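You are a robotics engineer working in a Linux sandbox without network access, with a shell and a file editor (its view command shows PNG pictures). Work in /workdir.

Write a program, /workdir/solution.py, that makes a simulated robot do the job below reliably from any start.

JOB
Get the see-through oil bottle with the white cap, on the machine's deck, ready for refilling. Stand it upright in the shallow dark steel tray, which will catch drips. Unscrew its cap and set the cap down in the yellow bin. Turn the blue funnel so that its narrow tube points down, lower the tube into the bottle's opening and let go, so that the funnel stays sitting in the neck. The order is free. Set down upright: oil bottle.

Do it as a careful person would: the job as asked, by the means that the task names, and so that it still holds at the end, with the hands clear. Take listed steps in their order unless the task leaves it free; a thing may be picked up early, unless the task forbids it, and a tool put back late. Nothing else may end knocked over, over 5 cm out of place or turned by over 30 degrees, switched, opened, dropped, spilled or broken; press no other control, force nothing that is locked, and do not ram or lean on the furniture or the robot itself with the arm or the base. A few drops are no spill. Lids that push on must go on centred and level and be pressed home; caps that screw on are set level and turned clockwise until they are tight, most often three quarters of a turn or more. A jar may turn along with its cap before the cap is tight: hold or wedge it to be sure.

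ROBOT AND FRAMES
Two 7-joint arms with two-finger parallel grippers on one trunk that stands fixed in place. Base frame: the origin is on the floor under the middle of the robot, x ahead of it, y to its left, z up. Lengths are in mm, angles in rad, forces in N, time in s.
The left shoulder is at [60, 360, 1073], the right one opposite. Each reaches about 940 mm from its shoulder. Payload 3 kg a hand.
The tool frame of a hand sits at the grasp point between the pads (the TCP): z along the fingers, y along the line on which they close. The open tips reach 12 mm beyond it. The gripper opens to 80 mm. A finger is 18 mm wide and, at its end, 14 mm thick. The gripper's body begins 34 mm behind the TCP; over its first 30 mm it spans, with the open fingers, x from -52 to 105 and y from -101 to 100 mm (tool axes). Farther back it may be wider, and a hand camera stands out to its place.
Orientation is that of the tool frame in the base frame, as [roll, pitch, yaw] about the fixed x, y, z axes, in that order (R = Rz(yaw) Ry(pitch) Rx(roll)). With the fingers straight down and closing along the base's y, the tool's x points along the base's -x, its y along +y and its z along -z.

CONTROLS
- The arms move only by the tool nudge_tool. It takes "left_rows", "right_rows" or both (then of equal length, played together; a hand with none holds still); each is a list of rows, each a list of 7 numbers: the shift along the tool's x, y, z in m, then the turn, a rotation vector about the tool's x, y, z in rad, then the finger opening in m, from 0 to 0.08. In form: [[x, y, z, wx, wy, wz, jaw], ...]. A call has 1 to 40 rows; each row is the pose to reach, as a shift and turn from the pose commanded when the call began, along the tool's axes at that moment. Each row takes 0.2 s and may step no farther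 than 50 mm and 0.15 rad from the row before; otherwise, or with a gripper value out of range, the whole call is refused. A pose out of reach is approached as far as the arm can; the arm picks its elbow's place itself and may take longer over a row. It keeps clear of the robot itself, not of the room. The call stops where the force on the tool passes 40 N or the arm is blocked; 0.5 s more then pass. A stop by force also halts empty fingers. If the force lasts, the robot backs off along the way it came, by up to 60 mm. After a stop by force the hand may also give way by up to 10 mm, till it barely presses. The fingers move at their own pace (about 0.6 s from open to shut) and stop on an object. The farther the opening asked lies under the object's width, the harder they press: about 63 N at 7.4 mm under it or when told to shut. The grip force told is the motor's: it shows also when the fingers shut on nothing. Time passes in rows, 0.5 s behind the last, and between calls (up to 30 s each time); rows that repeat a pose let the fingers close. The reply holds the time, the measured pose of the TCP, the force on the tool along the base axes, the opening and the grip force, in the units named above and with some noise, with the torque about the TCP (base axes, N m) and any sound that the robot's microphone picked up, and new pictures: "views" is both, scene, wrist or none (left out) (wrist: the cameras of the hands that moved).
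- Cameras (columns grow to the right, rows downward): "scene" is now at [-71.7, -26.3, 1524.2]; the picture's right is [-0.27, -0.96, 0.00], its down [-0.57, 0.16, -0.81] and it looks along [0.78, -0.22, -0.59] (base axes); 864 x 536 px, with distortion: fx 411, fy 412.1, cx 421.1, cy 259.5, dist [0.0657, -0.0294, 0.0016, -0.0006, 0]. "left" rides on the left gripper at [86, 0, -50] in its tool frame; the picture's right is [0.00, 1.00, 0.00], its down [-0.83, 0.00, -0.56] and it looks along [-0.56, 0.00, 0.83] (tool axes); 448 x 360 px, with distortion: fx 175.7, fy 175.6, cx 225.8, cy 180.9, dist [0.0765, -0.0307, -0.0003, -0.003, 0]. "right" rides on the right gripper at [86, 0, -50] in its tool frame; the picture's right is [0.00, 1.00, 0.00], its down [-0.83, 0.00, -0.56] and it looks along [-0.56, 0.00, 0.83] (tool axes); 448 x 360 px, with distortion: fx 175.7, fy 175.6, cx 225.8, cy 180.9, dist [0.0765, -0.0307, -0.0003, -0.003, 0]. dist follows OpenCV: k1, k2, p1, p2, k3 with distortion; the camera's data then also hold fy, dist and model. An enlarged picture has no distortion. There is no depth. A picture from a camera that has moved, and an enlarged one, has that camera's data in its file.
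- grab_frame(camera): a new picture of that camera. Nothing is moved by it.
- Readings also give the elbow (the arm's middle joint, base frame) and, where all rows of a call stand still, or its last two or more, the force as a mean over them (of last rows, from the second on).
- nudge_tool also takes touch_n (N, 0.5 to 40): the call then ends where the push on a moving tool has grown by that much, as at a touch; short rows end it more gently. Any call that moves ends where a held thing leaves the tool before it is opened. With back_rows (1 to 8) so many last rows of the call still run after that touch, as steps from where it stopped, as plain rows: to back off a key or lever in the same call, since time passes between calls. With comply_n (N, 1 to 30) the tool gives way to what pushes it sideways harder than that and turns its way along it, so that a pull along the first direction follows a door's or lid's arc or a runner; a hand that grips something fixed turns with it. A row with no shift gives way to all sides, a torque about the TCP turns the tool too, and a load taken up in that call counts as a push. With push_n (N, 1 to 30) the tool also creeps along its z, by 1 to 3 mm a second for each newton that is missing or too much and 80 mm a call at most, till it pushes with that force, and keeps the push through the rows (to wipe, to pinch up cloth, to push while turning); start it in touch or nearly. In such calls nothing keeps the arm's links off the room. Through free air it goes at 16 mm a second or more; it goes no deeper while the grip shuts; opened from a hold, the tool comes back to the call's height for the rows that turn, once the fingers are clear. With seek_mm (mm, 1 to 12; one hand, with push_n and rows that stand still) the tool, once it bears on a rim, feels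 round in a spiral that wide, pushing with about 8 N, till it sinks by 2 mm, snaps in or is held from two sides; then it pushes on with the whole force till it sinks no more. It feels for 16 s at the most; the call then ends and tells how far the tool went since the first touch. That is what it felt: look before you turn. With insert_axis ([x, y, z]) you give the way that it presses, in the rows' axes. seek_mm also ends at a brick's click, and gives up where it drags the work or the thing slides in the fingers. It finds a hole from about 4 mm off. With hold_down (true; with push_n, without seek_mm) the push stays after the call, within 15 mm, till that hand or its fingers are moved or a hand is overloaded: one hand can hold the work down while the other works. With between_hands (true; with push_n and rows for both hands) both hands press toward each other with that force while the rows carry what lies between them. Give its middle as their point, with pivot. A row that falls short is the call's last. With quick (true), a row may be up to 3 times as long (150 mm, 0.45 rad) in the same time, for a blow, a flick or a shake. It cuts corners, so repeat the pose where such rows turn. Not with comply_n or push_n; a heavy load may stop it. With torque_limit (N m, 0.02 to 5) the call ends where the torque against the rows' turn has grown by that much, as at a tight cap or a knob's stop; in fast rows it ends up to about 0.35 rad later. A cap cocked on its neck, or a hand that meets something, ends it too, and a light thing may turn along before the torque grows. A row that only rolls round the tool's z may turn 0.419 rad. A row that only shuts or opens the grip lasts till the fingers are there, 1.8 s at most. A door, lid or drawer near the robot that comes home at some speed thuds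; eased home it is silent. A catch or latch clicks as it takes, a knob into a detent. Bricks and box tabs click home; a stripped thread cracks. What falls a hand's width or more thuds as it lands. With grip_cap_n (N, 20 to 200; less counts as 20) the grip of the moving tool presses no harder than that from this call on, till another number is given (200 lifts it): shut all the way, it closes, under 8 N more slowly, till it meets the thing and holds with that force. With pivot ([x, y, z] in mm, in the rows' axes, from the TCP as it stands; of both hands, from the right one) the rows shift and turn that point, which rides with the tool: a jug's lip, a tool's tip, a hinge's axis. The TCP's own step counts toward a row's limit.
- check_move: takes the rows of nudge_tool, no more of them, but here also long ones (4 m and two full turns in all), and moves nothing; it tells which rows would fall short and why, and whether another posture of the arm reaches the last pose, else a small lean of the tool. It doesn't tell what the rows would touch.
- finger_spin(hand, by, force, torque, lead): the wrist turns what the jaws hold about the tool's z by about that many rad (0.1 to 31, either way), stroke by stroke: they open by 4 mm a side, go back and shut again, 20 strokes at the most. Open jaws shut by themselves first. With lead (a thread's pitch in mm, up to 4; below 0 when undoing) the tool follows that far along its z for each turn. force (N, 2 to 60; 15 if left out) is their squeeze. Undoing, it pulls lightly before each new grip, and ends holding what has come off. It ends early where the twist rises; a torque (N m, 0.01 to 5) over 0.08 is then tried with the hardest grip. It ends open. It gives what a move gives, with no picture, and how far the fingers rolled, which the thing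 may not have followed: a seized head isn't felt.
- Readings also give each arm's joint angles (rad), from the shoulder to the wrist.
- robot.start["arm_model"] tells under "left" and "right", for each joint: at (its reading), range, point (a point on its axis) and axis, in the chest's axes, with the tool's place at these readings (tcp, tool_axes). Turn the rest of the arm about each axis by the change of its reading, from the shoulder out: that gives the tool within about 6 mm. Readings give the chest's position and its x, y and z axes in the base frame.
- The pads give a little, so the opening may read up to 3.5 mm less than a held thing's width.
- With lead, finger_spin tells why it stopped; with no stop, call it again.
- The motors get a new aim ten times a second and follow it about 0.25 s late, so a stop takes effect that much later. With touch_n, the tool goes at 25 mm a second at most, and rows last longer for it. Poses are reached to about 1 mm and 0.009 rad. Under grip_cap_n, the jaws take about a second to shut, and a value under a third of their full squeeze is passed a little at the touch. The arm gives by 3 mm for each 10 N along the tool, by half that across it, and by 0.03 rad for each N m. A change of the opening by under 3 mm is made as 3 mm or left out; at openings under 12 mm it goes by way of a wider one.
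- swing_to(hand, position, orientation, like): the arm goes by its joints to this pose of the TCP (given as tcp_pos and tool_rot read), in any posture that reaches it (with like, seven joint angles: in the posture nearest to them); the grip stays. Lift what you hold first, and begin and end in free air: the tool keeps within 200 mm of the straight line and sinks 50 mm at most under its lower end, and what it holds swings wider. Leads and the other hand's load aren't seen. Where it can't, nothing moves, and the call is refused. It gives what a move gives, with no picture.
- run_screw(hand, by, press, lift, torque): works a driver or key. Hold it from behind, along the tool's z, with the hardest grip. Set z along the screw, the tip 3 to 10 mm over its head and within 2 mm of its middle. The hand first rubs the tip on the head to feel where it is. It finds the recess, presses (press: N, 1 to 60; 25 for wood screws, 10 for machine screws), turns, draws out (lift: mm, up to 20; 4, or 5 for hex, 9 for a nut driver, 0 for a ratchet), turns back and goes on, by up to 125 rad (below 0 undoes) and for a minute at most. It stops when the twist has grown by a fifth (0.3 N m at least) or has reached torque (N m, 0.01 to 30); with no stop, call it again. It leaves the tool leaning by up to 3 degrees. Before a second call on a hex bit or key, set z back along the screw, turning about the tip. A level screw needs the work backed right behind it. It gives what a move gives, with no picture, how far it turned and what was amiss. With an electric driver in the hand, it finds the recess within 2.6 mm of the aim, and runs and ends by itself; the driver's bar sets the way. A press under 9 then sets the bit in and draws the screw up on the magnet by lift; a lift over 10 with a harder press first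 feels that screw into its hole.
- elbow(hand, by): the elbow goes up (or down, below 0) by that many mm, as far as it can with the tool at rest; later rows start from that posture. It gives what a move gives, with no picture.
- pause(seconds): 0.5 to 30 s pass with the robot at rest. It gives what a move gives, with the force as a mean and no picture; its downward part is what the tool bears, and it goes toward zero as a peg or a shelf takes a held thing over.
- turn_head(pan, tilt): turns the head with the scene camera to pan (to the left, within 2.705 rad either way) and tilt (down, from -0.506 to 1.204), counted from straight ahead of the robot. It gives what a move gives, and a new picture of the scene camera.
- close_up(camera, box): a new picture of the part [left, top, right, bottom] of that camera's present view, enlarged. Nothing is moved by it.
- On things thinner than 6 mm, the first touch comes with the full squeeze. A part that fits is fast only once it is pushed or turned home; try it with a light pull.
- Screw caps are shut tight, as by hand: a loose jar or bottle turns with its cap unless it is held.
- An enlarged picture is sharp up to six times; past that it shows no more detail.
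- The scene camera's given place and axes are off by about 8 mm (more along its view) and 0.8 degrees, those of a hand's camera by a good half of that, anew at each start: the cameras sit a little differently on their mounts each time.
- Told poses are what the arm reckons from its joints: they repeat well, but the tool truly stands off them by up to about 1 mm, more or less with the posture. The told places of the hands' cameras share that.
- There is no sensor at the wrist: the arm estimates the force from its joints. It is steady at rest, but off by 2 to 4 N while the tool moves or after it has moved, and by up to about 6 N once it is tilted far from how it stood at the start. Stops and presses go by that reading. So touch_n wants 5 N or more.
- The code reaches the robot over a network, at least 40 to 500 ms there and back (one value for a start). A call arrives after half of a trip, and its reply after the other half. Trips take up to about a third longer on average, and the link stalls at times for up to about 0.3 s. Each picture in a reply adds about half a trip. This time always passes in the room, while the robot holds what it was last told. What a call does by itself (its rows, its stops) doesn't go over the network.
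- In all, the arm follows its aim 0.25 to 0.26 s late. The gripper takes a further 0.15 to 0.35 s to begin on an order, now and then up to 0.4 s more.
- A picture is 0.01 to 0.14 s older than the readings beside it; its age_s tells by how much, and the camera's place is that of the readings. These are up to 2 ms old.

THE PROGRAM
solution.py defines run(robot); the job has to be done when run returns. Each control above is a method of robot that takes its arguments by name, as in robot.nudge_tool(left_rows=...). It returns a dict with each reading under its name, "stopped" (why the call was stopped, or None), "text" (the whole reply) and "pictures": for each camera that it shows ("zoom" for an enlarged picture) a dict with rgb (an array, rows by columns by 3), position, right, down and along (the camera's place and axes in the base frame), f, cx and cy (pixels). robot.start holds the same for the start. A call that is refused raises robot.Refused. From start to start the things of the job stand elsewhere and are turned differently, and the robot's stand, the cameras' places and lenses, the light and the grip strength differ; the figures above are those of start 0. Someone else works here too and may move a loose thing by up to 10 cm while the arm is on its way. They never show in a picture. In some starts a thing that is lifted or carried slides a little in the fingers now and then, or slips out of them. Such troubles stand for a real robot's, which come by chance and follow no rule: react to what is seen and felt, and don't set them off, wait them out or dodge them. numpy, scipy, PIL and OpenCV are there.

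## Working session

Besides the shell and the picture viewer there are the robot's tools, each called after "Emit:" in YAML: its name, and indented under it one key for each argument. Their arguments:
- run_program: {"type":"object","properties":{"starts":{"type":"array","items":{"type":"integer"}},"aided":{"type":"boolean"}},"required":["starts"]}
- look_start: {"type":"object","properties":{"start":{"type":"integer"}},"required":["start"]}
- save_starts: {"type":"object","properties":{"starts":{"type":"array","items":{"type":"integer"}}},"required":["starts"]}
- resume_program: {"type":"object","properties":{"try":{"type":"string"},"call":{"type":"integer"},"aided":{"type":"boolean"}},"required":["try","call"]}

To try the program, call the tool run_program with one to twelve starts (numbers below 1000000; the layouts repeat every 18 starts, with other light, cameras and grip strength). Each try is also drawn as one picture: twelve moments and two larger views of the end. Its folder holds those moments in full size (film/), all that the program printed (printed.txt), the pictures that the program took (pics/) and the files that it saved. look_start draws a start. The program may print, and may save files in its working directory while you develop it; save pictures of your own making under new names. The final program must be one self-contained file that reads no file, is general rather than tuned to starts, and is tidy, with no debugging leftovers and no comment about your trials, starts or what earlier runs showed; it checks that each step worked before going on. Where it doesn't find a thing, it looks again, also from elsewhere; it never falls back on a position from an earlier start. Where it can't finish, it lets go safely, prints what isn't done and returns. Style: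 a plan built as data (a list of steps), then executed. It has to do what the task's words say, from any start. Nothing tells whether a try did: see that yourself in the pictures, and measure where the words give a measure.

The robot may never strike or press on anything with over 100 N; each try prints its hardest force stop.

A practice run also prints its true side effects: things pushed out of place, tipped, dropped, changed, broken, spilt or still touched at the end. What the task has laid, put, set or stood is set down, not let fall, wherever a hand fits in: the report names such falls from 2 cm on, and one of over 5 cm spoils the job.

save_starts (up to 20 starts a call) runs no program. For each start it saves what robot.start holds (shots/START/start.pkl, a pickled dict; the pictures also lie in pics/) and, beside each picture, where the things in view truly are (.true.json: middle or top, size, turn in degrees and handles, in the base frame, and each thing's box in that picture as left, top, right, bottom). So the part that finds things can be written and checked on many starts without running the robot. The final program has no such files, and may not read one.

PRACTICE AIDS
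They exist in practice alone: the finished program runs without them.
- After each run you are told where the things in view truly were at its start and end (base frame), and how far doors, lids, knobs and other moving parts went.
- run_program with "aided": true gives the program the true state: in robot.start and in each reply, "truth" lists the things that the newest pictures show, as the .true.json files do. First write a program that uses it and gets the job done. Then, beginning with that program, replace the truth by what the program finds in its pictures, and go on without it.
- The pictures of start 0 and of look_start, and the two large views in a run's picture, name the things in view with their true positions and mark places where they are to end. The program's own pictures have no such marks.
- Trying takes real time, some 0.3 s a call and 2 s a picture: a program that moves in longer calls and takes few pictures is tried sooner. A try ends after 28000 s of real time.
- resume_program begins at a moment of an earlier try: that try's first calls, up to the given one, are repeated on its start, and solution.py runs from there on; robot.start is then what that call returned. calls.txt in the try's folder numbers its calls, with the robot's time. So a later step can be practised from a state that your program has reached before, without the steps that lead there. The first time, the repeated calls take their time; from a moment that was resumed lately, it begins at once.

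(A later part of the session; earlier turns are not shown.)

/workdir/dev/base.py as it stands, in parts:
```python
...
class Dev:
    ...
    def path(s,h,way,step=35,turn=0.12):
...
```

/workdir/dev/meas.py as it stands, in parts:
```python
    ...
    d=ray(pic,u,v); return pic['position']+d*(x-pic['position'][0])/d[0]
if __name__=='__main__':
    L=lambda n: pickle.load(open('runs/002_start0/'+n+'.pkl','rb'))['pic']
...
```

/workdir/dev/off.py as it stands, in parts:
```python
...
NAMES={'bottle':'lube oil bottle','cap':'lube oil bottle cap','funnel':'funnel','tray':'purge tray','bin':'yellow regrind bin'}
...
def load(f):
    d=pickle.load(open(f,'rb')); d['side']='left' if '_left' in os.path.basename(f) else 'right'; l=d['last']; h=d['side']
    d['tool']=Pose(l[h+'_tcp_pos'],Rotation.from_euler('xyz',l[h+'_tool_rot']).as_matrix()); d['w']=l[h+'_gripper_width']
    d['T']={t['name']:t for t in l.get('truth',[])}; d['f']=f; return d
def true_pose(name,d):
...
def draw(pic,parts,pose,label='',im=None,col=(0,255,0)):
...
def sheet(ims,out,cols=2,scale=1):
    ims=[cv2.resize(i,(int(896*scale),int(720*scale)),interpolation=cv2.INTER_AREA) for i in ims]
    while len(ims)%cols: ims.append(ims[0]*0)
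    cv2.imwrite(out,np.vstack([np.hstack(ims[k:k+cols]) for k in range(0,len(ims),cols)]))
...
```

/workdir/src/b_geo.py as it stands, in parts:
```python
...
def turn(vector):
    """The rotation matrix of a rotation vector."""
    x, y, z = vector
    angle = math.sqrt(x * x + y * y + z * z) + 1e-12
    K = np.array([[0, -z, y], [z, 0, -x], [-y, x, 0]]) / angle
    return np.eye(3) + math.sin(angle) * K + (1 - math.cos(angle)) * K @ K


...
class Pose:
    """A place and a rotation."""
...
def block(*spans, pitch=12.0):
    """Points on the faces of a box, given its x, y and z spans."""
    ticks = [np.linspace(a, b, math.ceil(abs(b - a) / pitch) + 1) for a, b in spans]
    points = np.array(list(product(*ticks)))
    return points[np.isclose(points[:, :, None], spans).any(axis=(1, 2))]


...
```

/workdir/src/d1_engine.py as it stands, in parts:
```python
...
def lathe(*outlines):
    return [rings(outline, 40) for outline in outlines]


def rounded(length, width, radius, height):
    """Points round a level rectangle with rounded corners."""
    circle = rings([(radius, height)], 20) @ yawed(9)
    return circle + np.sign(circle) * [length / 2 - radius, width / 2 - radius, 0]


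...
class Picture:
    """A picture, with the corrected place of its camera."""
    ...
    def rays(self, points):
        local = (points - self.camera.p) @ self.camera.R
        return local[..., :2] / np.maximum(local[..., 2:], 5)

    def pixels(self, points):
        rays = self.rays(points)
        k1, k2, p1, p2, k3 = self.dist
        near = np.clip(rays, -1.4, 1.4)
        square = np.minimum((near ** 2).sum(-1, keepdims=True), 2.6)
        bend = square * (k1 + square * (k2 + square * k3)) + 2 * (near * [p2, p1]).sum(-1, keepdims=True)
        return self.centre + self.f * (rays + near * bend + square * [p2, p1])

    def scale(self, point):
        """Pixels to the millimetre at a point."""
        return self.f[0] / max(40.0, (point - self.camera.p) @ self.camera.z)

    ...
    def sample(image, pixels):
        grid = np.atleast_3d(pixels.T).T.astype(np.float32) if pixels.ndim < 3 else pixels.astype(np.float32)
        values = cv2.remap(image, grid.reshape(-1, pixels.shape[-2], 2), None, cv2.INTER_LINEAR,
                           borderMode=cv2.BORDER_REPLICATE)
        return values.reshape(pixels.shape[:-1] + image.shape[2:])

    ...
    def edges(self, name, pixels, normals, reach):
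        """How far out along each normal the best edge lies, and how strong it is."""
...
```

```bash
cd /workdir; cat src/d1_engine.py dev/off.py dev/f1.py dev/vw.py; ls runs runs/014_start0 | head -100
```

```text
# ---------------------------------------------------------------- pictures

CAMERA_PLACE = np.array([86.0, 0.0, -50.0])     # in the tool frame
CAMERA_TILT = 34                                # of its view towards the fingers
YELLOW, BLUE = np.array([0.4, 0.4, -0.8]), np.array([-0.9, -0.1, 1.0])
TINTS = {"machine": YELLOW, "bin": YELLOW, "funnel": BLUE, "fingers": -YELLOW}


def lathe(*outlines):
    return [rings(outline, 40) for outline in outlines]


def rounded(length, width, radius, height):
    """Points round a level rectangle with rounded corners."""
    circle = rings([(radius, height)], 20) @ yawed(9)
    return circle + np.sign(circle) * [length / 2 - radius, width / 2 - radius, 0]


# What the things look like: convex parts, each given by its corners.
BOTTLE_BODY = [(33, 0), (36, 4), (36, 112), (35, 122), (32, 132), (14.5, 168)]
OPEN_BOTTLE = lathe(BOTTLE_BODY, [(14, 160), (14, NECK_HEIGHT)], [(17, 179), (17, 181)])
LOOKS = {
    "machine": [np.array(list(product([0], (-HOUSING_WIDTH / 2, HOUSING_WIDTH / 2), (HOUSING_LOW, HOUSING_HIGH))))],
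    "tray": [rounded(200, 300, 8, 40)],
    "bin": [np.vstack([rounded(200, 160, 8, 0), rounded(200, 160, 8, 100)])],
    "funnel": lathe([(57.5, 0), (57.5, 5), (8.5, 72)], [(8.5, 66), (6, 125)]),
    "cap": lathe(CAP),
    "open bottle": OPEN_BOTTLE,
    "bottle": OPEN_BOTTLE + lathe(CAP + [0, CAP_HEIGHT]),
}
FINGER_EDGES = [np.array([(9, 3, 12), (9, 12.5, 12), (9, 13.5, -6.5)]),
                np.array([(9, 15, -7), (9, 26, -24), (9, 15, -12)])]


def contrast(name, inner, outer):
    """How well two colours fit the inside and outside of a thing's outline, from 0 to 1."""
    change = (inner - outer) / (30 + (inner + outer).mean(-1, keepdims=True) / 2)
    if name in TINTS:
        return np.tanh(np.maximum(change @ TINTS[name], 0) / 0.25)
    return np.tanh(np.linalg.norm(change, axis=-1) / 0.25)


class Picture:
    """A picture, with the corrected place of its camera."""

    def __init__(self, raw, mount, blinds=()):
        view = np.column_stack([raw["right"], raw["down"], raw["along"]])
        self.camera = Pose(raw["position"], view) @ mount
        self.f = np.array([raw["f"], raw.get("fy", raw["f"])])
        self.centre = np.array([raw["cx"], raw["cy"]]) - 0.5
        self.dist = raw.get("dist", np.zeros(5))
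        self.rgb = cv2.GaussianBlur(raw["rgb"].astype(np.float32), (0, 0), 0.8)
        self.size = np.array(self.rgb.shape[1::-1])
        self.clear = np.zeros(self.rgb.shape[:2], np.float32)
        self.clear[3:-3, 3:-3] = 1
        for corners in blinds:
            cv2.fillConvexPoly(self.clear, cv2.convexHull(self.pixels(corners).round().astype(np.int32)), 0)

    def rays(self, points):
        local = (points - self.camera.p) @ self.camera.R
        return local[..., :2] / np.maximum(local[..., 2:], 5)

    def pixels(self, points):
        rays = self.rays(points)
        k1, k2, p1, p2, k3 = self.dist
        near = np.clip(rays, -1.4, 1.4)
        square = np.minimum((near ** 2).sum(-1, keepdims=True), 2.6)
        bend = square * (k1 + square * (k2 + square * k3)) + 2 * (near * [p2, p1]).sum(-1, keepdims=True)
        return self.centre + self.f * (rays + near * bend + square * [p2, p1])

    def scale(self, point):
        """Pixels to the millimetre at a point."""
        return self.f[0] / max(40.0, (point - self.camera.p) @ self.camera.z)

    @staticmethod
    def sample(image, pixels):
        grid = np.atleast_3d(pixels.T).T.astype(np.float32) if pixels.ndim < 3 else pixels.astype(np.float32)
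        values = cv2.remap(image, grid.reshape(-1, pixels.shape[-2], 2), None, cv2.INTER_LINEAR,
                           borderMode=cv2.BORDER_REPLICATE)
        return values.reshape(pixels.shape[:-1] + image.shape[2:])

    def outline(self, parts, pose, spacing=4.0):
        """Points on a thing's outline, in its own frame, and their outward normals in the picture."""
        hulls, points, normals = [], [], []
        for part in parts:
            flat = self.rays(pose(part)) * self.f
            order = cv2.convexHull(flat.astype(np.float32), returnPoints=False)[:, 0]
            corners, sides = part[order], np.roll(flat[order], -1, 0) - flat[order]
            lengths = np.linalg.norm(sides, axis=1) + 1e-9
            outward = sides[:, ::-1] * [1, -1] / lengths[:, None]
            hulls.append((outward, (outward * flat[order]).sum(1)))
            ends = np.cumsum(np.minimum(lengths, 600))
            marks = np.arange(0.5, ends[-1], spacing)
            k = np.searchsorted(ends, marks)
            share = ((ends[k] - marks) / np.minimum(lengths[k], 600))[:, None]
            points.append(corners[k] * share + np.roll(corners, -1, 0)[k] * (1 - share))
            normals.append(outward[k])
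        points, normals = np.vstack(points), np.vstack(normals)
        beyond = self.rays(pose(points)) * self.f + 0.5 * normals
        free = np.all([(beyond @ outward.T > offsets).any(1) for outward, offsets in hulls], axis=0)
        return points[free], normals[free]

    def match(self, name, pixels, normals, span):
        """The contrast across an outline at each of its points, and which of them are in view."""
        inner, outer = (self.sample(self.rgb, pixels + sign * span * normals) for sign in (-1, 1))
        seen = self.sample(self.clear, pixels)
        return contrast(name, inner, outer) * seen, seen

    def edges(self, name, pixels, normals, reach):
        """How far out along each normal the best edge lies, and how strong it is."""
        offsets = np.linspace(-reach, reach, 2 * math.ceil(reach) + 1)
        line = pixels[:, None] + offsets[:, None] * normals[:, None]
        strength, _ = self.match(name, line, normals[:, None], 1.2)
        rise = np.arctanh(np.minimum(strength, 0.9999999))
        best = (rise * np.exp(-0.7 * (offsets / reach) ** 2)).argmax(1)
        rows, inside = np.arange(len(best)), np.clip(best, 1, len(offsets) - 2)
        before, peak, after = (rise[rows, inside + k] for k in (-1, 0, 1))
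        fine = np.clip((after - before) / np.maximum(2 * (2 * peak - before - after), 1e-6), -1, 1)
        return offsets[inside] + fine * (offsets[1] - offsets[0]), strength[rows, best] * (best == inside)


def nudged(pose, change):
    return Pose(pose.p + change[:3], turn(change[3:]) @ pose.R)


def fit(pictures, name, parts, guess, freedom, doubt):
    """Lay a thing's outline on the edges in the pictures; give its pose and the share that fits.

    freedom holds the spread allowed to each shift and turn; doubt is how far off the guess may be.
    """
    freedom, state = np.array(freedom, float), np.zeros(6)
    for narrowing in (1, 1, 0.6, 0.35, 0.2, 0.1, 0, 0):
        pose = nudged(guess, state * freedom)
        rows, errors, weights, scopes, in_view = [], [], [], [], 0
        for picture in pictures:
            points, normals = picture.outline(parts, pose)
            if len(points) < 3:
                continue
            pixels = picture.pixels(pose(points))
            reach = max(3.0, narrowing * doubt * picture.scale(pose(points).mean(0)))
            offsets, strength = picture.edges(name, pixels, normals, reach)
            moves = [picture.pixels(nudged(pose, 0.001 * change)(points)) - pixels for change in np.diag(freedom)]
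            rows.append((np.array(moves) * normals).sum(-1).T * 1000)
            errors.append(offsets)
            weights.append(strength)
            scopes.append(np.full(len(points), reach / 3))
            in_view += picture.sample(picture.clear, pixels).sum()
        if in_view < 12:
            return pose, 0.0
        J, errors, weights, scopes = (np.concatenate(a) for a in (rows, errors, weights, scopes))
        step = np.zeros(6)
        for _ in range(5):
            trust = weights / (1 + ((errors - J @ step) / scopes) ** 2) ** 2 / 4
            step = np.linalg.solve(J.T @ (trust[:, None] * J) + np.eye(6), J.T @ (trust * errors) - state)
        state = state + step
    fitting = np.minimum(1, weights / 0.4) * (abs(errors - J @ step) < 1.5)
    return nudged(guess, state * freedom), float(fitting.sum() / (in_view + 5))


def scan(picture, name, parts, rests, low, high, step):
    """The likeliest poses of a thing between two corners of the deck, given how it may rest."""
    tile = np.array(list(product(np.arange(-4, 5) * step, np.arange(-4, 5) * step, [0])))
    counts = np.ceil((np.subtract(high, low)) / (9 * step)).astype(int)
    middles = [(a + b) / 2 + (np.arange(n) - (n - 1) / 2) * 9 * step for a, b, n in zip(low, high, counts)]
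    found = []
    for x, y in product(*middles):
        best = (0.0, None)
        for rest in rests:
            pose = rest.shifted([x, y, 0])
            if not picture.sample(picture.clear, picture.pixels(pose(np.vstack(parts)[::7]))).any():
                continue
            points, normals = picture.outline(parts, pose, 7.0)
            if len(points) > 5:
                span = max(1.2, 0.7 * step * picture.scale(pose(points).mean(0)))
                strength, seen = picture.match(name, picture.pixels(pose(points) + tile[:, None]), normals, span)
                scores = strength.sum(1) / (seen.sum(1) + 0.3 * (1 - seen).sum(1) + 3)
                if scores.max() > best[0]:
                    best = scores.max(), pose.shifted(tile[scores.argmax()])
        if best[1]:
            found.append(best)
    return [pose for _, pose in sorted(found, key=lambda entry: -entry[0])]


import sys,pickle,glob,time,os
for f in ('a_head','b_geo','c_arm','d1_engine'): exec(open(f'/workdir/src/{f}.py').read())
np.set_printoptions(precision=2,suppress=True,linewidth=200)
NAMES={'bottle':'lube oil bottle','cap':'lube oil bottle cap','funnel':'funnel','tray':'purge tray','bin':'yellow regrind bin'}
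I=Pose([0,0,0])
def load(f):
    d=pickle.load(open(f,'rb')); d['side']='left' if '_left' in os.path.basename(f) else 'right'; l=d['last']; h=d['side']
    d['tool']=Pose(l[h+'_tcp_pos'],Rotation.from_euler('xyz',l[h+'_tool_rot']).as_matrix()); d['w']=l[h+'_gripper_width']
    d['T']={t['name']:t for t in l.get('truth',[])}; d['f']=f; return d
def true_pose(name,d):
    if name=='machine':
        t=d['T'].get('injection unit'); return t and Pose([t['centre'][0]-216,t['centre'][1]-146,DECK])
    t=d['T'].get(NAMES[name.split()[-1]])
    if not t: return None
    c=np.array(t['centre']); R=yawed(t['yaw'])
    if name=='funnel': c=c-10*R[:,0]
    if name!='cap': c[2]=round(t['foot_top_z'][0])
    return Pose(c,R)
def draw(pic,parts,pose,label='',im=None,col=(0,255,0)):
    if im is None: im=cv2.resize(np.clip(pic.rgb*1.3,0,255).astype(np.uint8)[:,:,::-1],None,fx=2,fy=2,interpolation=cv2.INTER_CUBIC)
    if pose is not None:
        P,N=pic.outline(parts,pose)
        if len(P):
            px=pic.pixels(pose(P)); s=pic.sample(pic.clear,px)
            for p,v in zip(px,s):
                if abs(p).max()<3000: cv2.circle(im,tuple(int(round(2*a+0.5)) for a in p),1,col if v>0.5 else (0,0,255),-1)
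    cv2.putText(im,label,(5,22),0,0.7,(0,255,255),2)
    return im
def sheet(ims,out,cols=2,scale=1):
    ims=[cv2.resize(i,(int(896*scale),int(720*scale)),interpolation=cv2.INTER_AREA) for i in ims]
    while len(ims)%cols: ims.append(ims[0]*0)
    cv2.imwrite(out,np.vstack([np.hstack(ims[k:k+cols]) for k in range(0,len(ims),cols)]))
def finger_parts(d,pic,edges=None):
    back=pic.camera.inverse()@d['tool']
    return [back((e+[0,d['w']/2,0])*[1,g,1]) for e in (FINGER_EDGES if edges is None else edges) for g in (1,-1)]
exec(open('/workdir/dev/off.py').read())
ims=[]
for run in sorted(glob.glob('/workdir/runs/01[34]_*')):
    for side in ('right','left'):
        out=[]
        for tag in ('cal80_fingers_%s','cal80_fingers_%s_zoom','cal0_fingers_%s','cal0_fingers_%s_zoom'):
            d=load(glob.glob(f'{run}/v*_{tag%side}.pkl')[0]); pic=Picture(d['pic'],I); parts=finger_parts(d,pic)
            pose,q=fit([pic],'fingers',parts,pic.camera,[4,4,4,0,0,0],9)
            m=pose.inverse()@pic.camera; out.append(f'{m.p} {q:.2f}')
            if run.endswith('start8') and 'zoom' in tag: ims.append(draw(pic,parts,pose))
        print(run[-10:],side[0],*out)
sheet(ims,'/workdir/pics/m1.png')
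import sys,pickle,cv2,numpy as np,os
out,cols,*fs=sys.argv[1:]; cols=int(cols); ims=[]
for f in fs:
    im=pickle.load(open(f,'rb'))['pic']['rgb'][:,:,::-1].copy()
    im=cv2.resize(im,(448,360)) if im.shape[:2]!=(360,448) else im
    cv2.putText(im,os.path.basename(os.path.dirname(f))[:3]+' '+os.path.basename(f)[:-4],(3,12),0,0.42,(0,255,0),1); ims.append(im)
while len(ims)%cols: ims.append(ims[0]*0)
cv2.imwrite(out,np.vstack([np.hstack(ims[k:k+cols]) for k in range(0,len(ims),cols)]))
runs:
002_start0
003_start0
004_start0
005_start0
006_start0
007_start0
008_start0
009_start0
010_start8
011_start8
012_start8
013_start8
014_start0
014_start1
014_start2
014_start3
014_start4
014_start5

runs/014_start0:
calls.txt
film
film.png
pics
printed.txt
solution.py
v003_search_bottle_right.pkl
v004_search_machine_right.pkl
v006_search_machine_right.pkl
v008_cal80_fingers_right.pkl
v009_cal80_fingers_right_zoom.pkl
v011_cal0_fingers_right.pkl
v012_cal0_fingers_right_zoom.pkl
v016_search_machine_left.pkl
v018_cal80_fingers_left.pkl
v019_cal80_fingers_left_zoom.pkl
v021_cal0_fingers_left.pkl
v022_cal0_fingers_left_zoom.pkl
v025_search_tray_left.pkl
v028_search_bottle_right.pkl
v030_check_bottle_right.pkl
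v031_check_bottle_right_zoom.pkl
v033_check_bottle_right.pkl
v034_check_bottle_right_zoom.pkl
v038_check_tray_left.pkl
v039_check_tray_left_zoom.pkl
v043_check_bottle_right.pkl
v044_check_bottle_right_zoom.pkl
v046_check_bottle_left.pkl
v047_check_bottle_left_zoom.pkl
v050_check_bottle_right.pkl
v051_check_bottle_right_zoom.pkl
v084_check_bottle_left.pkl
v085_check_bottle_left_zoom.pkl
v088_check_bin_right.pkl
v089_check_bin_right_zoom.pkl
v095_check_funnel_right.pkl
v096_check_funnel_right_zoom.pkl
v098_check_funnel_right.pkl
v099_check_funnel_right_zoom.pkl
v104_held_funnel_right.pkl
v105_held_funnel_right_zoom.pkl
v107_held_funnel_left.pkl
v108_held_funnel_left_zoom.pkl
```

```bash
cd /workdir; python3 dev/vw.py pics/m1.png 4 $(ls runs/013_start8/v*.pkl | head -24); python3 dev/vw.py pics/m2.png 4 $(ls runs/013_start8/v*.pkl | tail -n +25); ls runs/013_start8/v*.pkl | wc -l
```

```text
38
```

View /workdir/pics/m1.png

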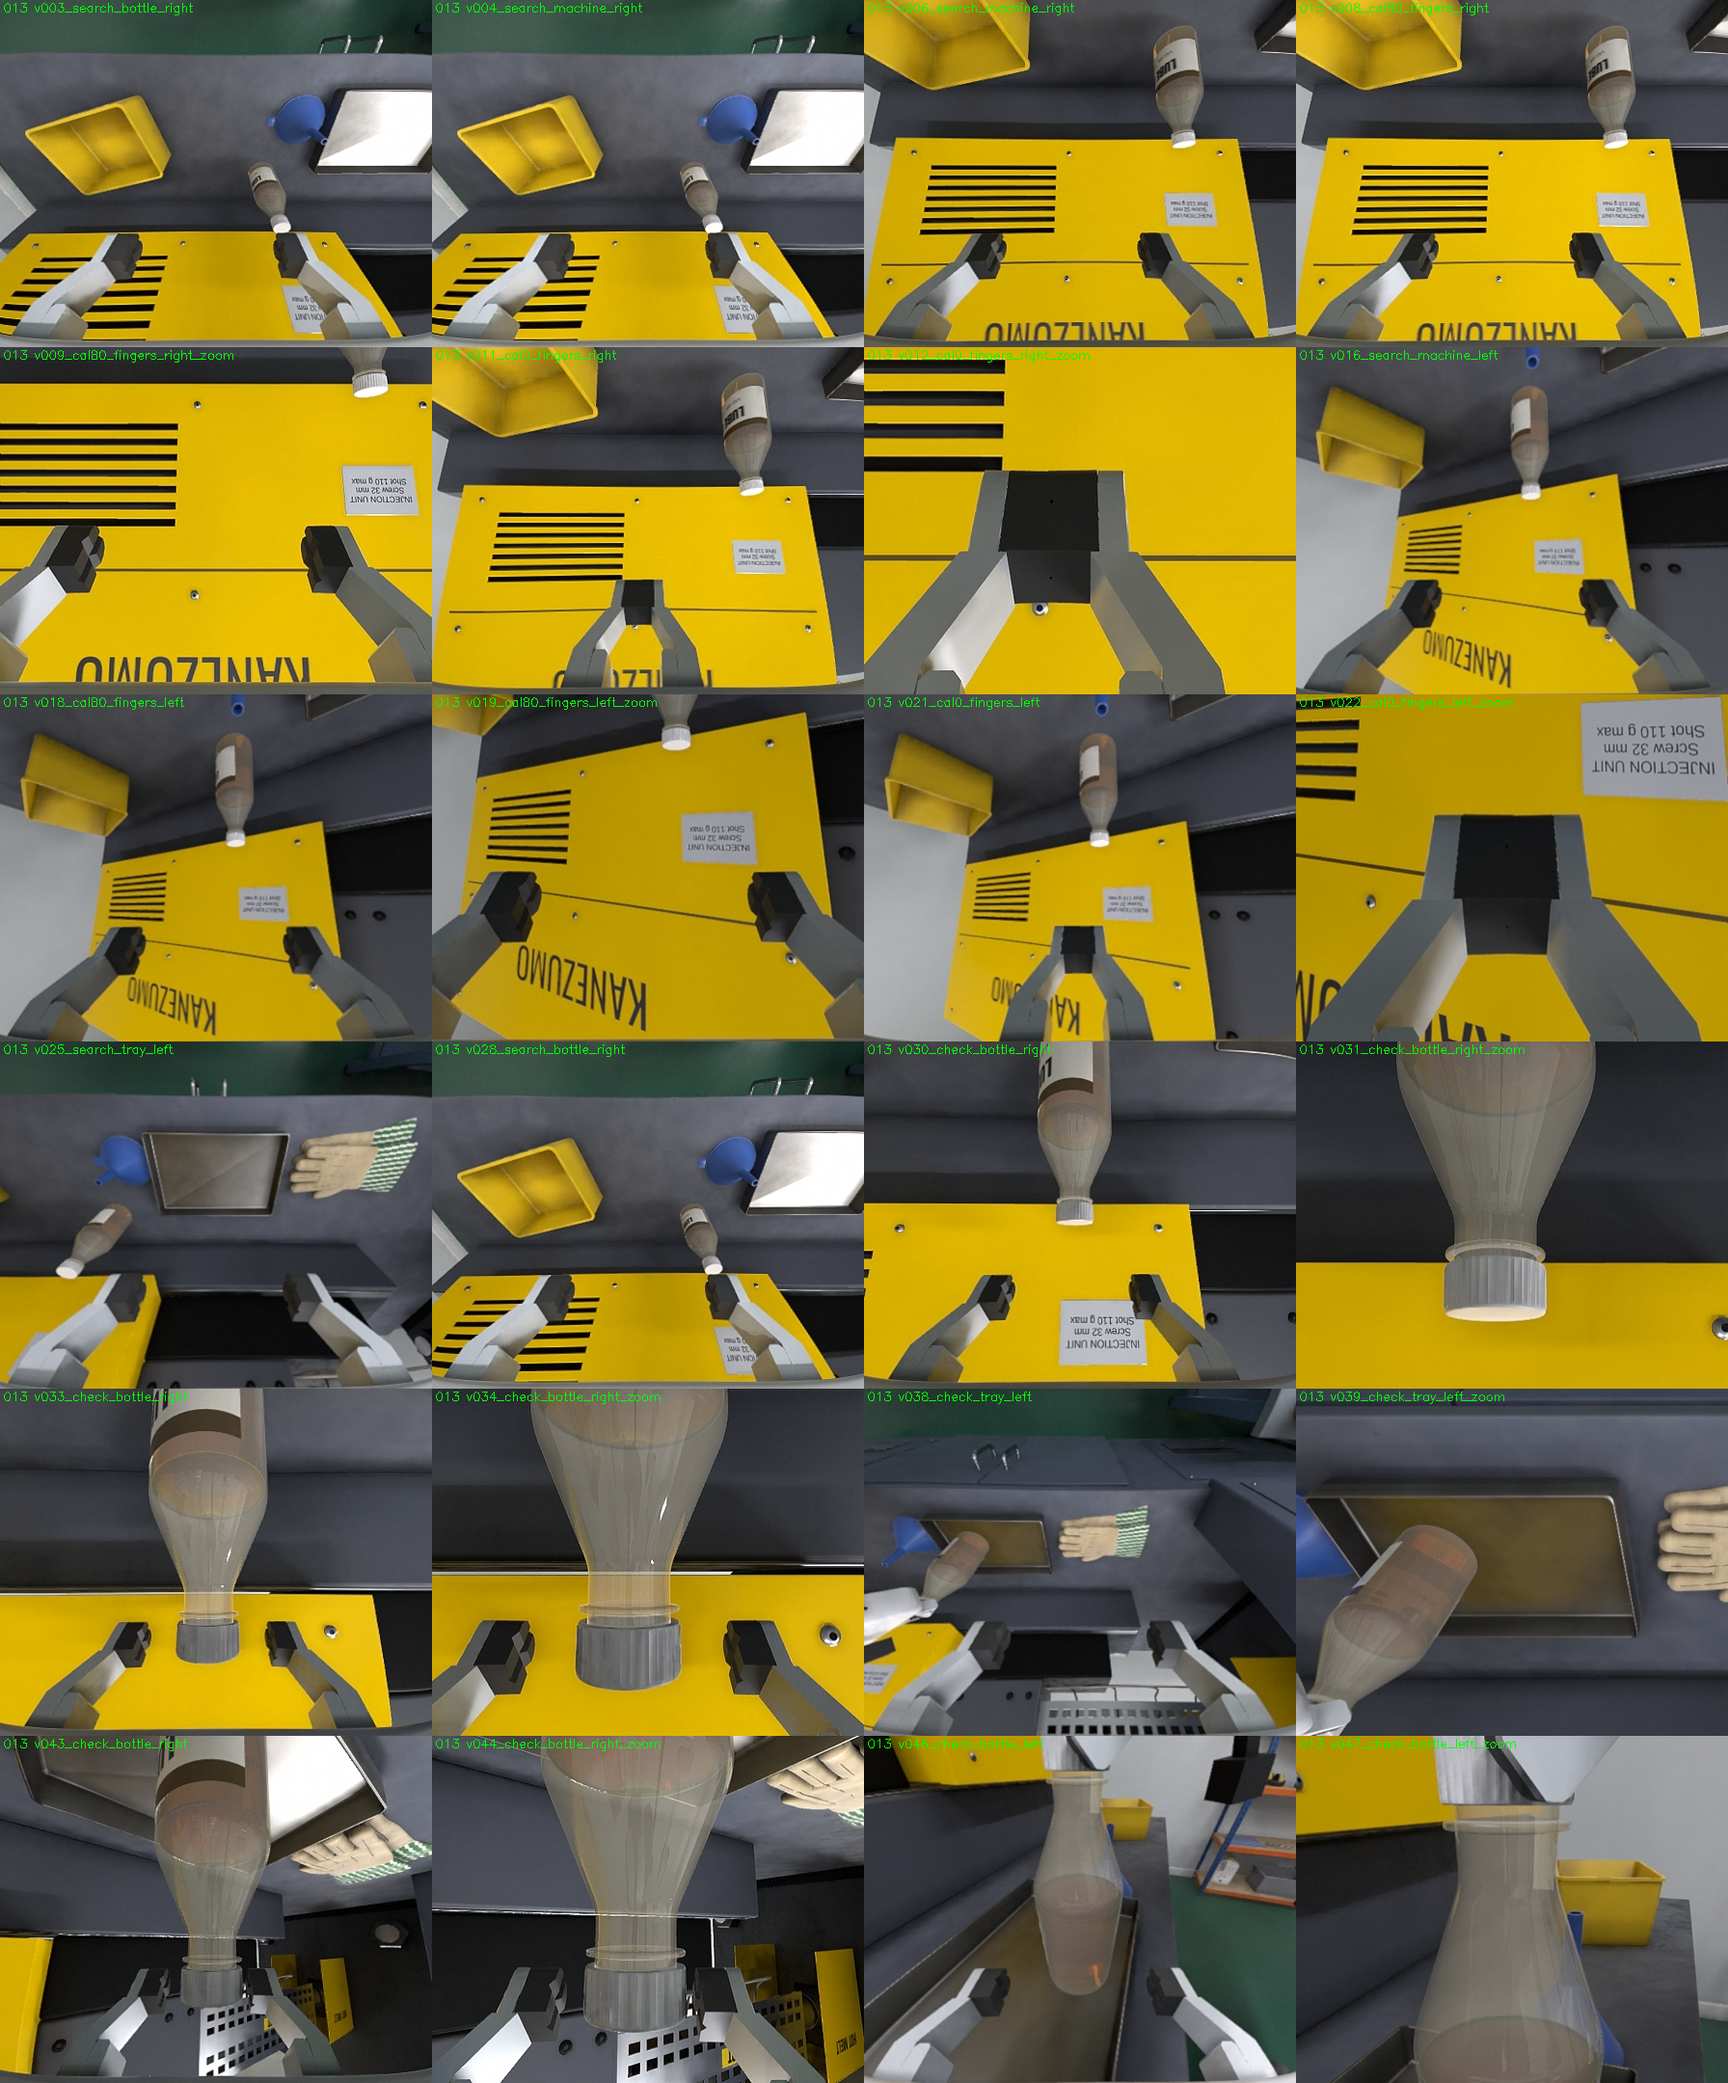

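View /workdir/pics/m2.png

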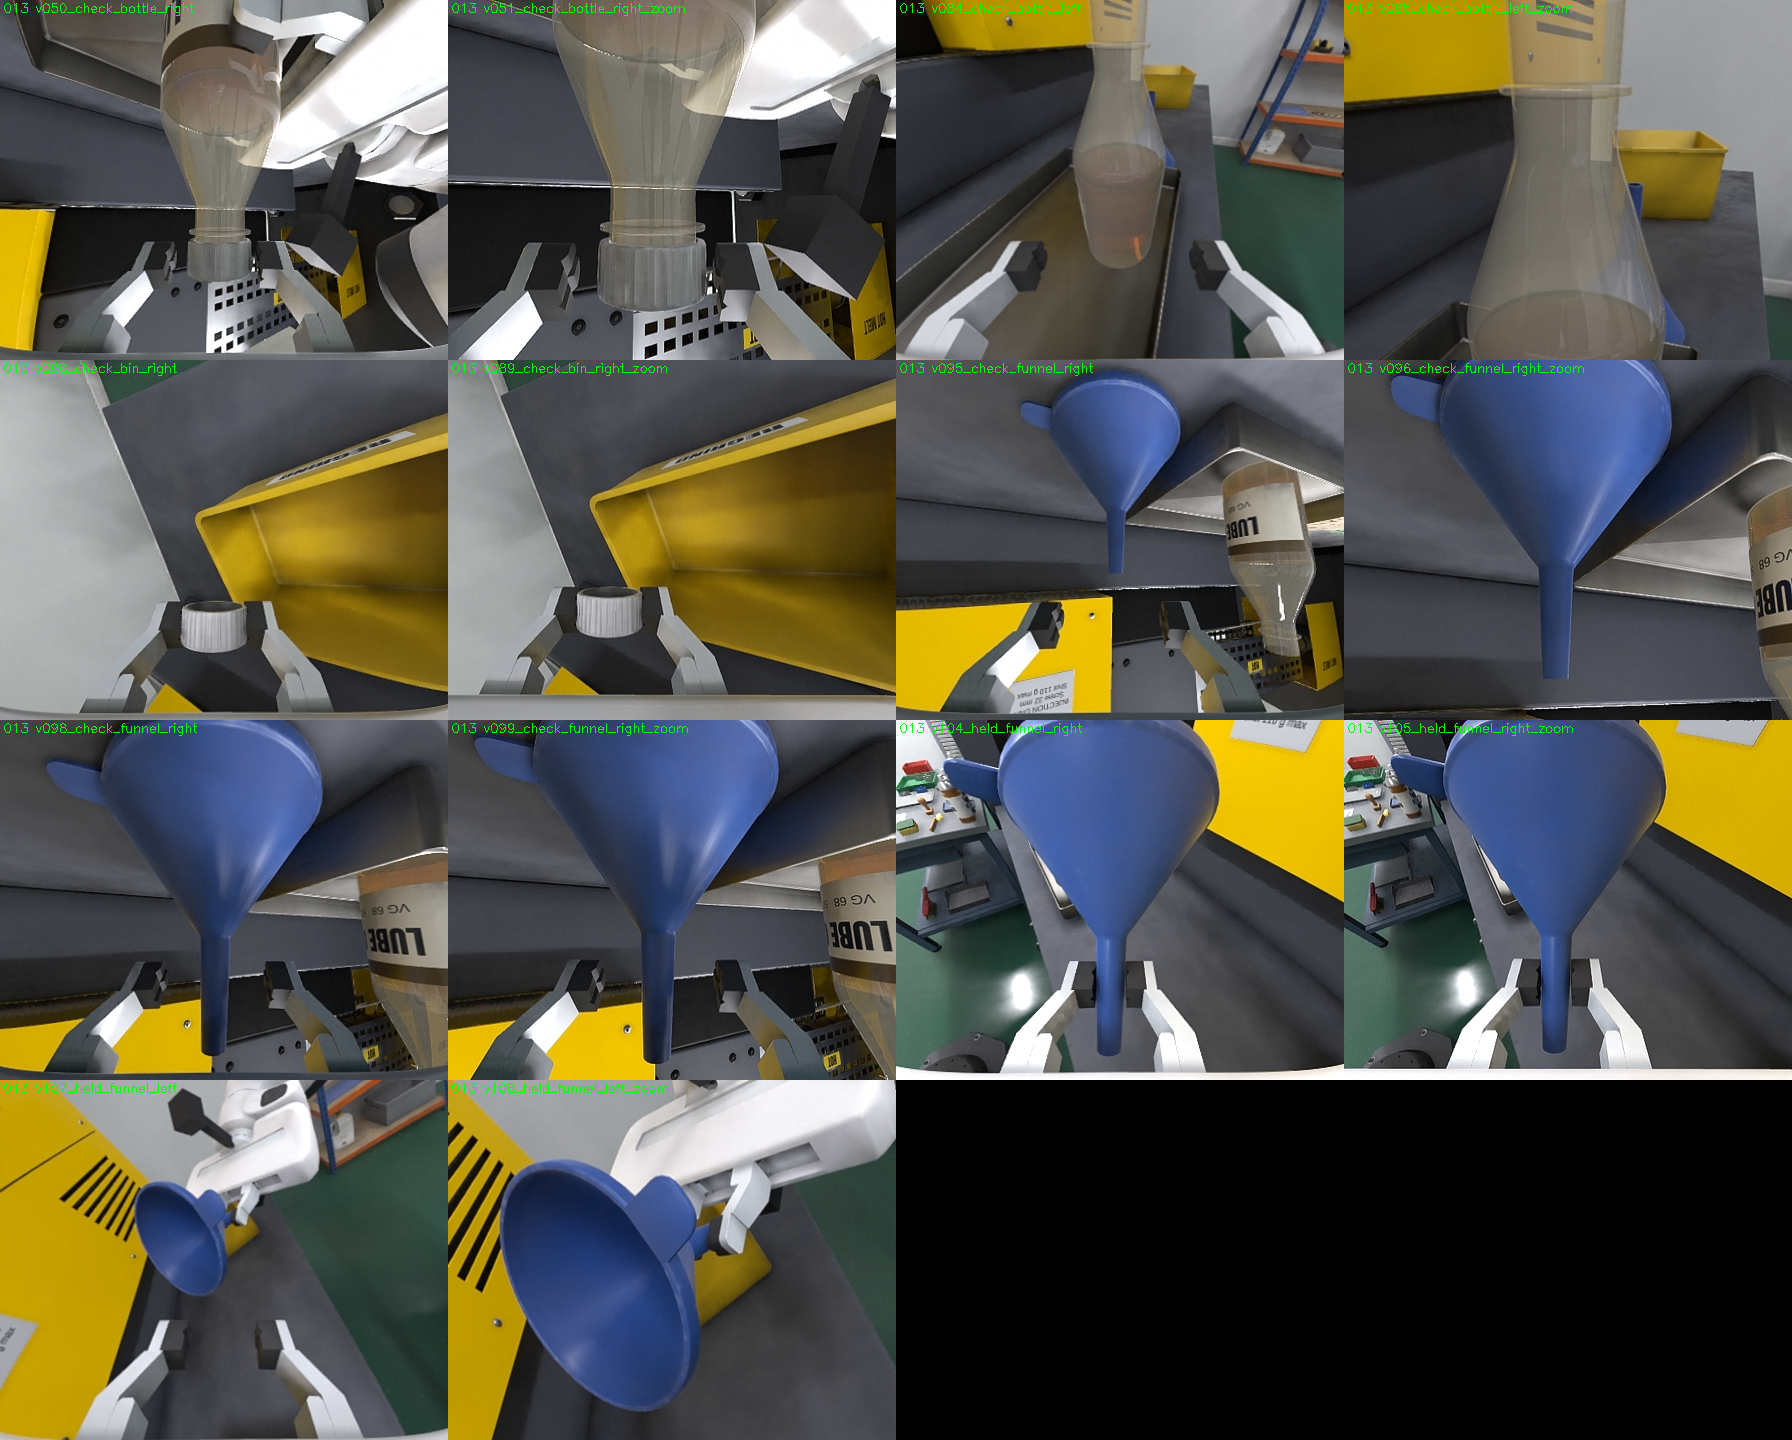

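```bash
cd /workdir; cat > dev/ba.py <<'EOF'
exec(open('/workdir/dev/off.py').read())
import scipy.sparse as sp
D=dict(
 # fingers
 tipz=10.5,tipy=12.5,kneey=13.5,kneez=-8.,outy=26.,outz=-24.,armx=9.,
 # bottle
 r0=33.,rb=36.,hb=108.,r1=35.,r2=32.,r3=14.5,h3=168.,rn=14.,rf=17.,hf=180.,hn=196.,rc=17.,c0=185.,c1=201.,
 # funnel
 fr=57.5,fb=5.,fr2=57.5,fh=72.,ft=8.,ft2=6.,fl=125.,
 # bin
 bl=200.,bw=160.,bh=100.,bl0=190.,bw0=150.,
 tl=200.,tw=300.,th=40.,
 hw=668.,hl=168.,hh=620.,hx=0.,hy=0.)
def model(name,D,w=0):
    g=type('g',(),D)
    if name=='fingers':
        E=[np.array([(9,3,g.tipz),(9,g.tipy,g.tipz),(9,g.kneey,g.kneez)]),np.array([(g.armx,g.kneey+0.15*(g.outy-g.kneey),g.kneez+0.15*(g.outz-g.kneez)),(g.armx,g.outy,g.outz),(g.armx,g.kneey,g.kneez-9)])]
        return [(e+[0,w/2,0])*[1,s,1] for e in E for s in (1,-1)]
    if 'bottle' in name:
        P=lathe([(g.r0,0),(g.rb,4),(g.rb,g.hb),(g.r1,118),(g.r2,130),(g.r3,g.h3)],[(g.rn,160),(g.rn,g.hn if 'open' in name else 190)],[(g.rf,g.hf-0.8),(g.rf,g.hf+0.8)])
        return P if 'open' in name else P+lathe([(g.rc,g.c0),(g.rc,g.c1)])
    if name=='funnel': return lathe([(g.fr,0),(g.fr2,g.fb),(8,g.fh)],[(g.ft,66),(g.ft2,g.fl)])
    if name=='bin': return [np.vstack([rounded(g.bl0,g.bw0,8,0),rounded(g.bl0+4,g.bw0+4,8,g.bh-10)]),np.vstack([rounded(g.bl,g.bw,8,g.bh-5),rounded(g.bl,g.bw,8,g.bh)])]
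    if name=='tray': return [rounded(g.tl,g.tw,8,g.th)]
    if name=='machine': return [np.array(list(product([g.hx],(g.hy-g.hw/2,g.hy+g.hw/2),(g.hl,g.hh))))]
def outline_idx(pic,parts,pose,spacing=4.):
    hulls,A,B,S,N=[],[],[],[],[]; off=0
    for part in parts:
        flat=pic.rays(pose(part))*pic.f
        order=cv2.convexHull(flat.astype(np.float32),returnPoints=False)[:,0]
        sides=np.roll(flat[order],-1,0)-flat[order]; L=np.linalg.norm(sides,axis=1)+1e-9
        out=sides[:,::-1]*[1,-1]/L[:,None]; hulls.append((out,(out*flat[order]).sum(1)))
        ends=np.cumsum(np.minimum(L,600)); marks=np.arange(.5,ends[-1],spacing); k=np.searchsorted(ends,marks)
        S.append((ends[k]-marks)/np.minimum(L[k],600)); A.append(order[k]+off); B.append(np.roll(order,-1)[k]+off); N.append(out[k]); off+=len(part)
    A,B,S,N=np.concatenate(A),np.concatenate(B),np.concatenate(S)[:,None],np.vstack(N); V=np.vstack(parts)
    beyond=pic.rays(pose(V[A]*S+V[B]*(1-S)))*pic.f+.5*N
    free=np.all([(beyond@o.T>f).any(1) for o,f in hulls],axis=0)
    return A[free],B[free],S[free],N[free]
def hand_blinds(d):
    out=[]
    for s in (1,-1):
        out.append(d['tool']((block((-11,11),(-2,16),(-12,14),pitch=99)+[0,d['w']/2,0])*[1,s,1]))
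        out.append(d['tool']((np.vstack([block((-11,11),(-2,16),(-12,-8),pitch=99),block((-12,12),(8,40),(-45,-30),pitch=99)])+[0,d['w']/2,0])*[1,s,1]))
    return out
if __name__=='__main__':
  obs=[]; cams={}
  for f in sorted(glob.glob('/workdir/runs/01[34]_*/v*.pkl')):
    d=load(f); b=os.path.basename(f); key=(f.split('/')[3],d['side']); cams.setdefault(key,np.zeros(6))
    names=[]
    if 'fingers' in b and 'zoom' in b and not('cal80' in b and 'left' in b): names=['fingers']
    elif 'check_bottle' in b:
        cap=d['T'].get(NAMES['cap']); bt=d['T'].get(NAMES['bottle'])
        if bt and bt['tilt']<0.6: names=['bottle' if cap and np.linalg.norm(np.subtract(cap['centre'],bt['centre'])[:2])<5 and cap['centre'][2]<1060 else 'open bottle']
    elif 'check_funnel' in b and d['T'].get('funnel',{'tilt':9})['tilt']<1: names=['funnel']
    elif 'check_bin' in b: names=['bin']
    elif 'search' in b: names=['machine','bin','funnel','bottle','tray']
    for n in names:
        pose=d['tool'] if n=='fingers' else true_pose(n,d)
        if pose: obs.append((key,n,pose,d,Picture(d['pic'],I,[] if n=='fingers' else hand_blinds(d))))
  print(len(obs))
  keys=list(cams); dn=list(D); D0=dict(D); nd=len(dn); sig=np.r_[[4]*nd,np.tile([3.5,3.5,4.5,.006,.006,.006],len(keys))]
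  for k in ('bl','bw','bl0','bw0','hw','hl','hh','hx','hy'): sig[dn.index(k)]=15
  nomin=[o[4].camera for o in obs]
  for it,dbt in enumerate([9,8,6,5,4,3,2,1.5,1.5,1,1,0,0,0]):
    H=np.diag(1/sig**2); x0=np.r_[[D[k]-D0[k] for k in dn],np.concatenate([cams[k] for k in keys])]; gvec=-x0/sig**2; stat={}
    for (key,n,pose,d,pic),cam in zip(obs,nomin):
        if it<2 and n!='fingers': continue
        m=cams[key]; pic.camera=cam@Pose(m[:3],turn(m[3:]))
        parts=model(n,D,d['w']); A,B,S,N=outline_idx(pic,parts,pose)
        def px(parts):
            V=np.vstack(parts); return pic.pixels(pose(V[A]*S+V[B]*(1-S)))
        p=px(parts); sc=pic.scale(pose(np.vstack(parts)).mean(0)); reach=max(3,dbt*sc)
        e,w=pic.edges(n.split()[-1],p,N,reach)
        J=np.zeros((len(p),len(sig)))
        for i,k in enumerate(dn):
            P2=model(n,{**D,k:D[k]+.01},d['w'])
            if not all(np.array_equal(a,b) for a,b in zip(P2,parts)): J[:,i]=((px(P2)-p)*N).sum(1)*100
        j0=nd+6*keys.index(key)
        for i in range(6):
            m2=m.copy(); h=.01 if i<3 else 1e-4; m2[i]+=h; pic.camera=cam@Pose(m2[:3],turn(m2[3:])); J[:,j0+i]=((px(parts)-p)*N).sum(1)/h
        pic.camera=cam@Pose(m[:3],turn(m[3:]))
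        W=w/(1+(e/(reach/(1 if it<4 else 3)))**2)**2/max(1,0.4*sc)**2/4
        H+=J.T@(W[:,None]*J); gvec+=J.T@(W*e)
        seen=pic.sample(pic.clear,p).sum(); stat.setdefault(n,[]).append((np.minimum(1,w/.4)*(abs(e)<1.5)).sum()/(seen+5))
    dx=np.linalg.solve(H,gvec)
    for i,k in enumerate(dn): D[k]+=dx[i]
    for j,k in enumerate(keys): cams[k]+=dx[nd+6*j:nd+6*j+6]
    print(it,{k:round(float(np.mean(v)),2) for k,v in stat.items()})
  print({k:round(float(v),1) for k,v in D.items()})
  for k in keys: print(k,cams[k][:3],np.degrees(cams[k][3:]))
  print('mean',np.mean(list(cams.values()),0)*[1,1,1,57,57,57],np.std(list(cams.values()),0)*[1,1,1,57,57,57])
  pickle.dump((D,cams),open('/workdir/dev/ba.pkl','wb'))
EOF
time python3 dev/ba.py
```

```text
289
0 {'fingers': 0.04}
1 {'fingers': 0.08}
2 {'bin': 0.19, 'funnel': 0.22, 'bottle': 0.3, 'tray': 0.42, 'fingers': 0.1, 'open bottle': 0.15}
3 {'bin': 0.42, 'funnel': 0.49, 'bottle': 0.57, 'tray': 0.72, 'fingers': 0.13, 'open bottle': 0.25}
4 {'bin': 0.64, 'funnel': 0.67, 'bottle': 0.71, 'tray': 0.79, 'fingers': 0.22, 'open bottle': 0.4}
5 {'bin': 0.74, 'funnel': 0.68, 'bottle': 0.75, 'tray': 0.79, 'fingers': 0.26, 'open bottle': 0.48}
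6 {'bin': 0.75, 'funnel': 0.68, 'bottle': 0.77, 'tray': 0.78, 'fingers': 0.26, 'open bottle': 0.54}
7 {'bin': 0.77, 'funnel': 0.69, 'bottle': 0.78, 'tray': 0.78, 'fingers': 0.25, 'open bottle': 0.56}
8 {'bin': 0.79, 'funnel': 0.69, 'bottle': 0.78, 'tray': 0.8, 'fingers': 0.25, 'open bottle': 0.57}
9 {'bin': 0.79, 'funnel': 0.7, 'bottle': 0.79, 'tray': 0.81, 'fingers': 0.25, 'open bottle': 0.59}
10 {'bin': 0.8, 'funnel': 0.7, 'bottle': 0.8, 'tray': 0.82, 'fingers': 0.24, 'open bottle': 0.61}
11 {'bin': 0.8, 'funnel': 0.71, 'bottle': 0.8, 'tray': 0.82, 'fingers': 0.24, 'open bottle': 0.61}
12 {'bin': 0.8, 'funnel': 0.71, 'bottle': 0.81, 'tray': 0.83, 'fingers': 0.22, 'open bottle': 0.61}
13 {'bin': 0.8, 'funnel': 0.72, 'bottle': 0.81, 'tray': 0.83, 'fingers': 0.21, 'open bottle': 0.63}
{'tipz': 9.3, 'tipy': 13.2, 'kneey': 13.3, 'kneez': -5.8, 'outy': 23.8, 'outz': -22.2, 'armx': 10.8, 'r0': 32.6, 'rb': 36.4, 'hb': 106.6, 'r1': 35.7, 'r2': 31.1, 'r3': 13.9, 'h3': 168.8, 'rn': 14.1, 'rf': 14.4, 'hf': 181.0, 'hn': 198.5, 'rc': 17.2, 'c0': 186.0, 'c1': 201.4, 'fr': 57.1, 'fb': 6.3, 'fr2': 58.0, 'fh': 73.6, 'ft': 8.8, 'ft2': 5.8, 'fl': 125.3, 'bl': 205.3, 'bw': 165.4, 'bh': 101.0, 'bl0': 197.5, 'bw0': 158.5, 'tl': 197.5, 'tw': 297.0, 'th': 37.2, 'hw': 668.0, 'hl': 168.0, 'hh': 620.0, 'hx': 0.0, 'hy': 0.0}
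('013_start8', 'right') [ 6.52 -2.89 -2.76] [-0.08 -0.21  0.01]
('013_start8', 'left') [ 1.07 -0.65  1.37] [ 0.1   0.11 -0.35]
('014_start0', 'right') [-2.91  5.53  1.31] [-0.01 -0.77  0.47]
('014_start0', 'left') [2.54 1.22 4.93] [0.58 0.12 0.  ]
('014_start1', 'right') [-0.77  1.48  3.51] [-0.26  0.26 -0.05]
('014_start1', 'left') [1.77 3.23 2.77] [-0.25 -0.44 -0.36]
('014_start2', 'right') [2.43 3.07 6.71] [-0.15  0.41 -0.08]
('014_start2', 'left') [ 4.57 -1.09 -7.79] [-0.09 -0.09  0.35]
('014_start3', 'right') [-0.51  3.4  -6.24] [ 0.09  0.34 -0.3 ]
('014_start3', 'left') [ 3.13 -1.92 -4.49] [ 0.19  0.16 -0.14]
('014_start4', 'right') [3.87 3.21 7.15] [-0.62  0.31  0.24]
('014_start4', 'left') [ 0.79 -5.58 -2.03] [-0.12  0.21 -0.06]
('014_start5', 'right') [-0.16 -0.71  0.67] [ 0.06 -0.53  0.01]
('014_start5', 'left') [0.57 2.23 0.62] [-0.02  0.09 -0.14]
mean [ 1.64  0.75  0.41 -0.04 -0.   -0.03] [2.35 2.91 4.42 0.26 0.34 0.24]
real	1m26.464s
user	2m11.219s
sys	0m17.955s
```

```bash
cd /workdir; cat > dev/f2.py <<'EOF'
__name__='x'; exec(open('/workdir/dev/ba.py').read())
D,cams=pickle.load(open('/workdir/dev/ba.pkl','rb'))
ims=[]
for run,side,tag in [('013_start8','right','cal0'),('014_start2','left','cal0'),('014_start4','right','cal80'),('014_start0','right','cal0')]:
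    d=load(glob.glob(f'/workdir/runs/{run}/v*_{tag}_fingers_{side}_zoom.pkl')[0]); m=cams[run,side]; pic=Picture(d['pic'],Pose(m[:3],turn(m[3:])))
    print(d['w'])
    ims.append(draw(pic,model('fingers',D,d['w']),d['tool']))
sheet(ims,'/workdir/pics/m1.png')
# rectified onto the plane x=9
ims=[]
for run,side in cams:
  for tag in ('cal0',):
    d=load(glob.glob(f'/workdir/runs/{run}/v*_{tag}_fingers_{side}_zoom.pkl')[0]); m=cams[run,side]; pic=Picture(d['pic'],Pose(m[:3],turn(m[3:])))
    Y,Z=np.meshgrid(np.arange(-30,30,.1),np.arange(16,-30,-.1)); P=np.stack([Y*0+9,Y,Z],-1)
    im=pic.sample(pic.rgb,pic.pixels(d['tool'](P))); ims.append(im)
im=np.clip(np.mean(ims,0)*1.3,0,255).astype(np.uint8)[:,:,::-1].copy(); im=cv2.resize(im,None,fx=2,fy=2)
for y in range(-30,30,5): cv2.line(im,(20*(y+30),0),(20*(y+30),920),(255,0,0),1); cv2.putText(im,str(y),(20*(y+30)+2,15),0,.5,(0,0,255))
for z in range(15,-30,-5): cv2.line(im,(0,20*(16-z)),(1200,20*(16-z)),(255,0,0),1); cv2.putText(im,str(z),(2,20*(16-z)+15),0,.5,(0,0,255))
cv2.imwrite('/workdir/pics/m2.png',im)
EOF
python3 dev/f2.py
```

```text
0.0
0.0
80.0
0.0
```

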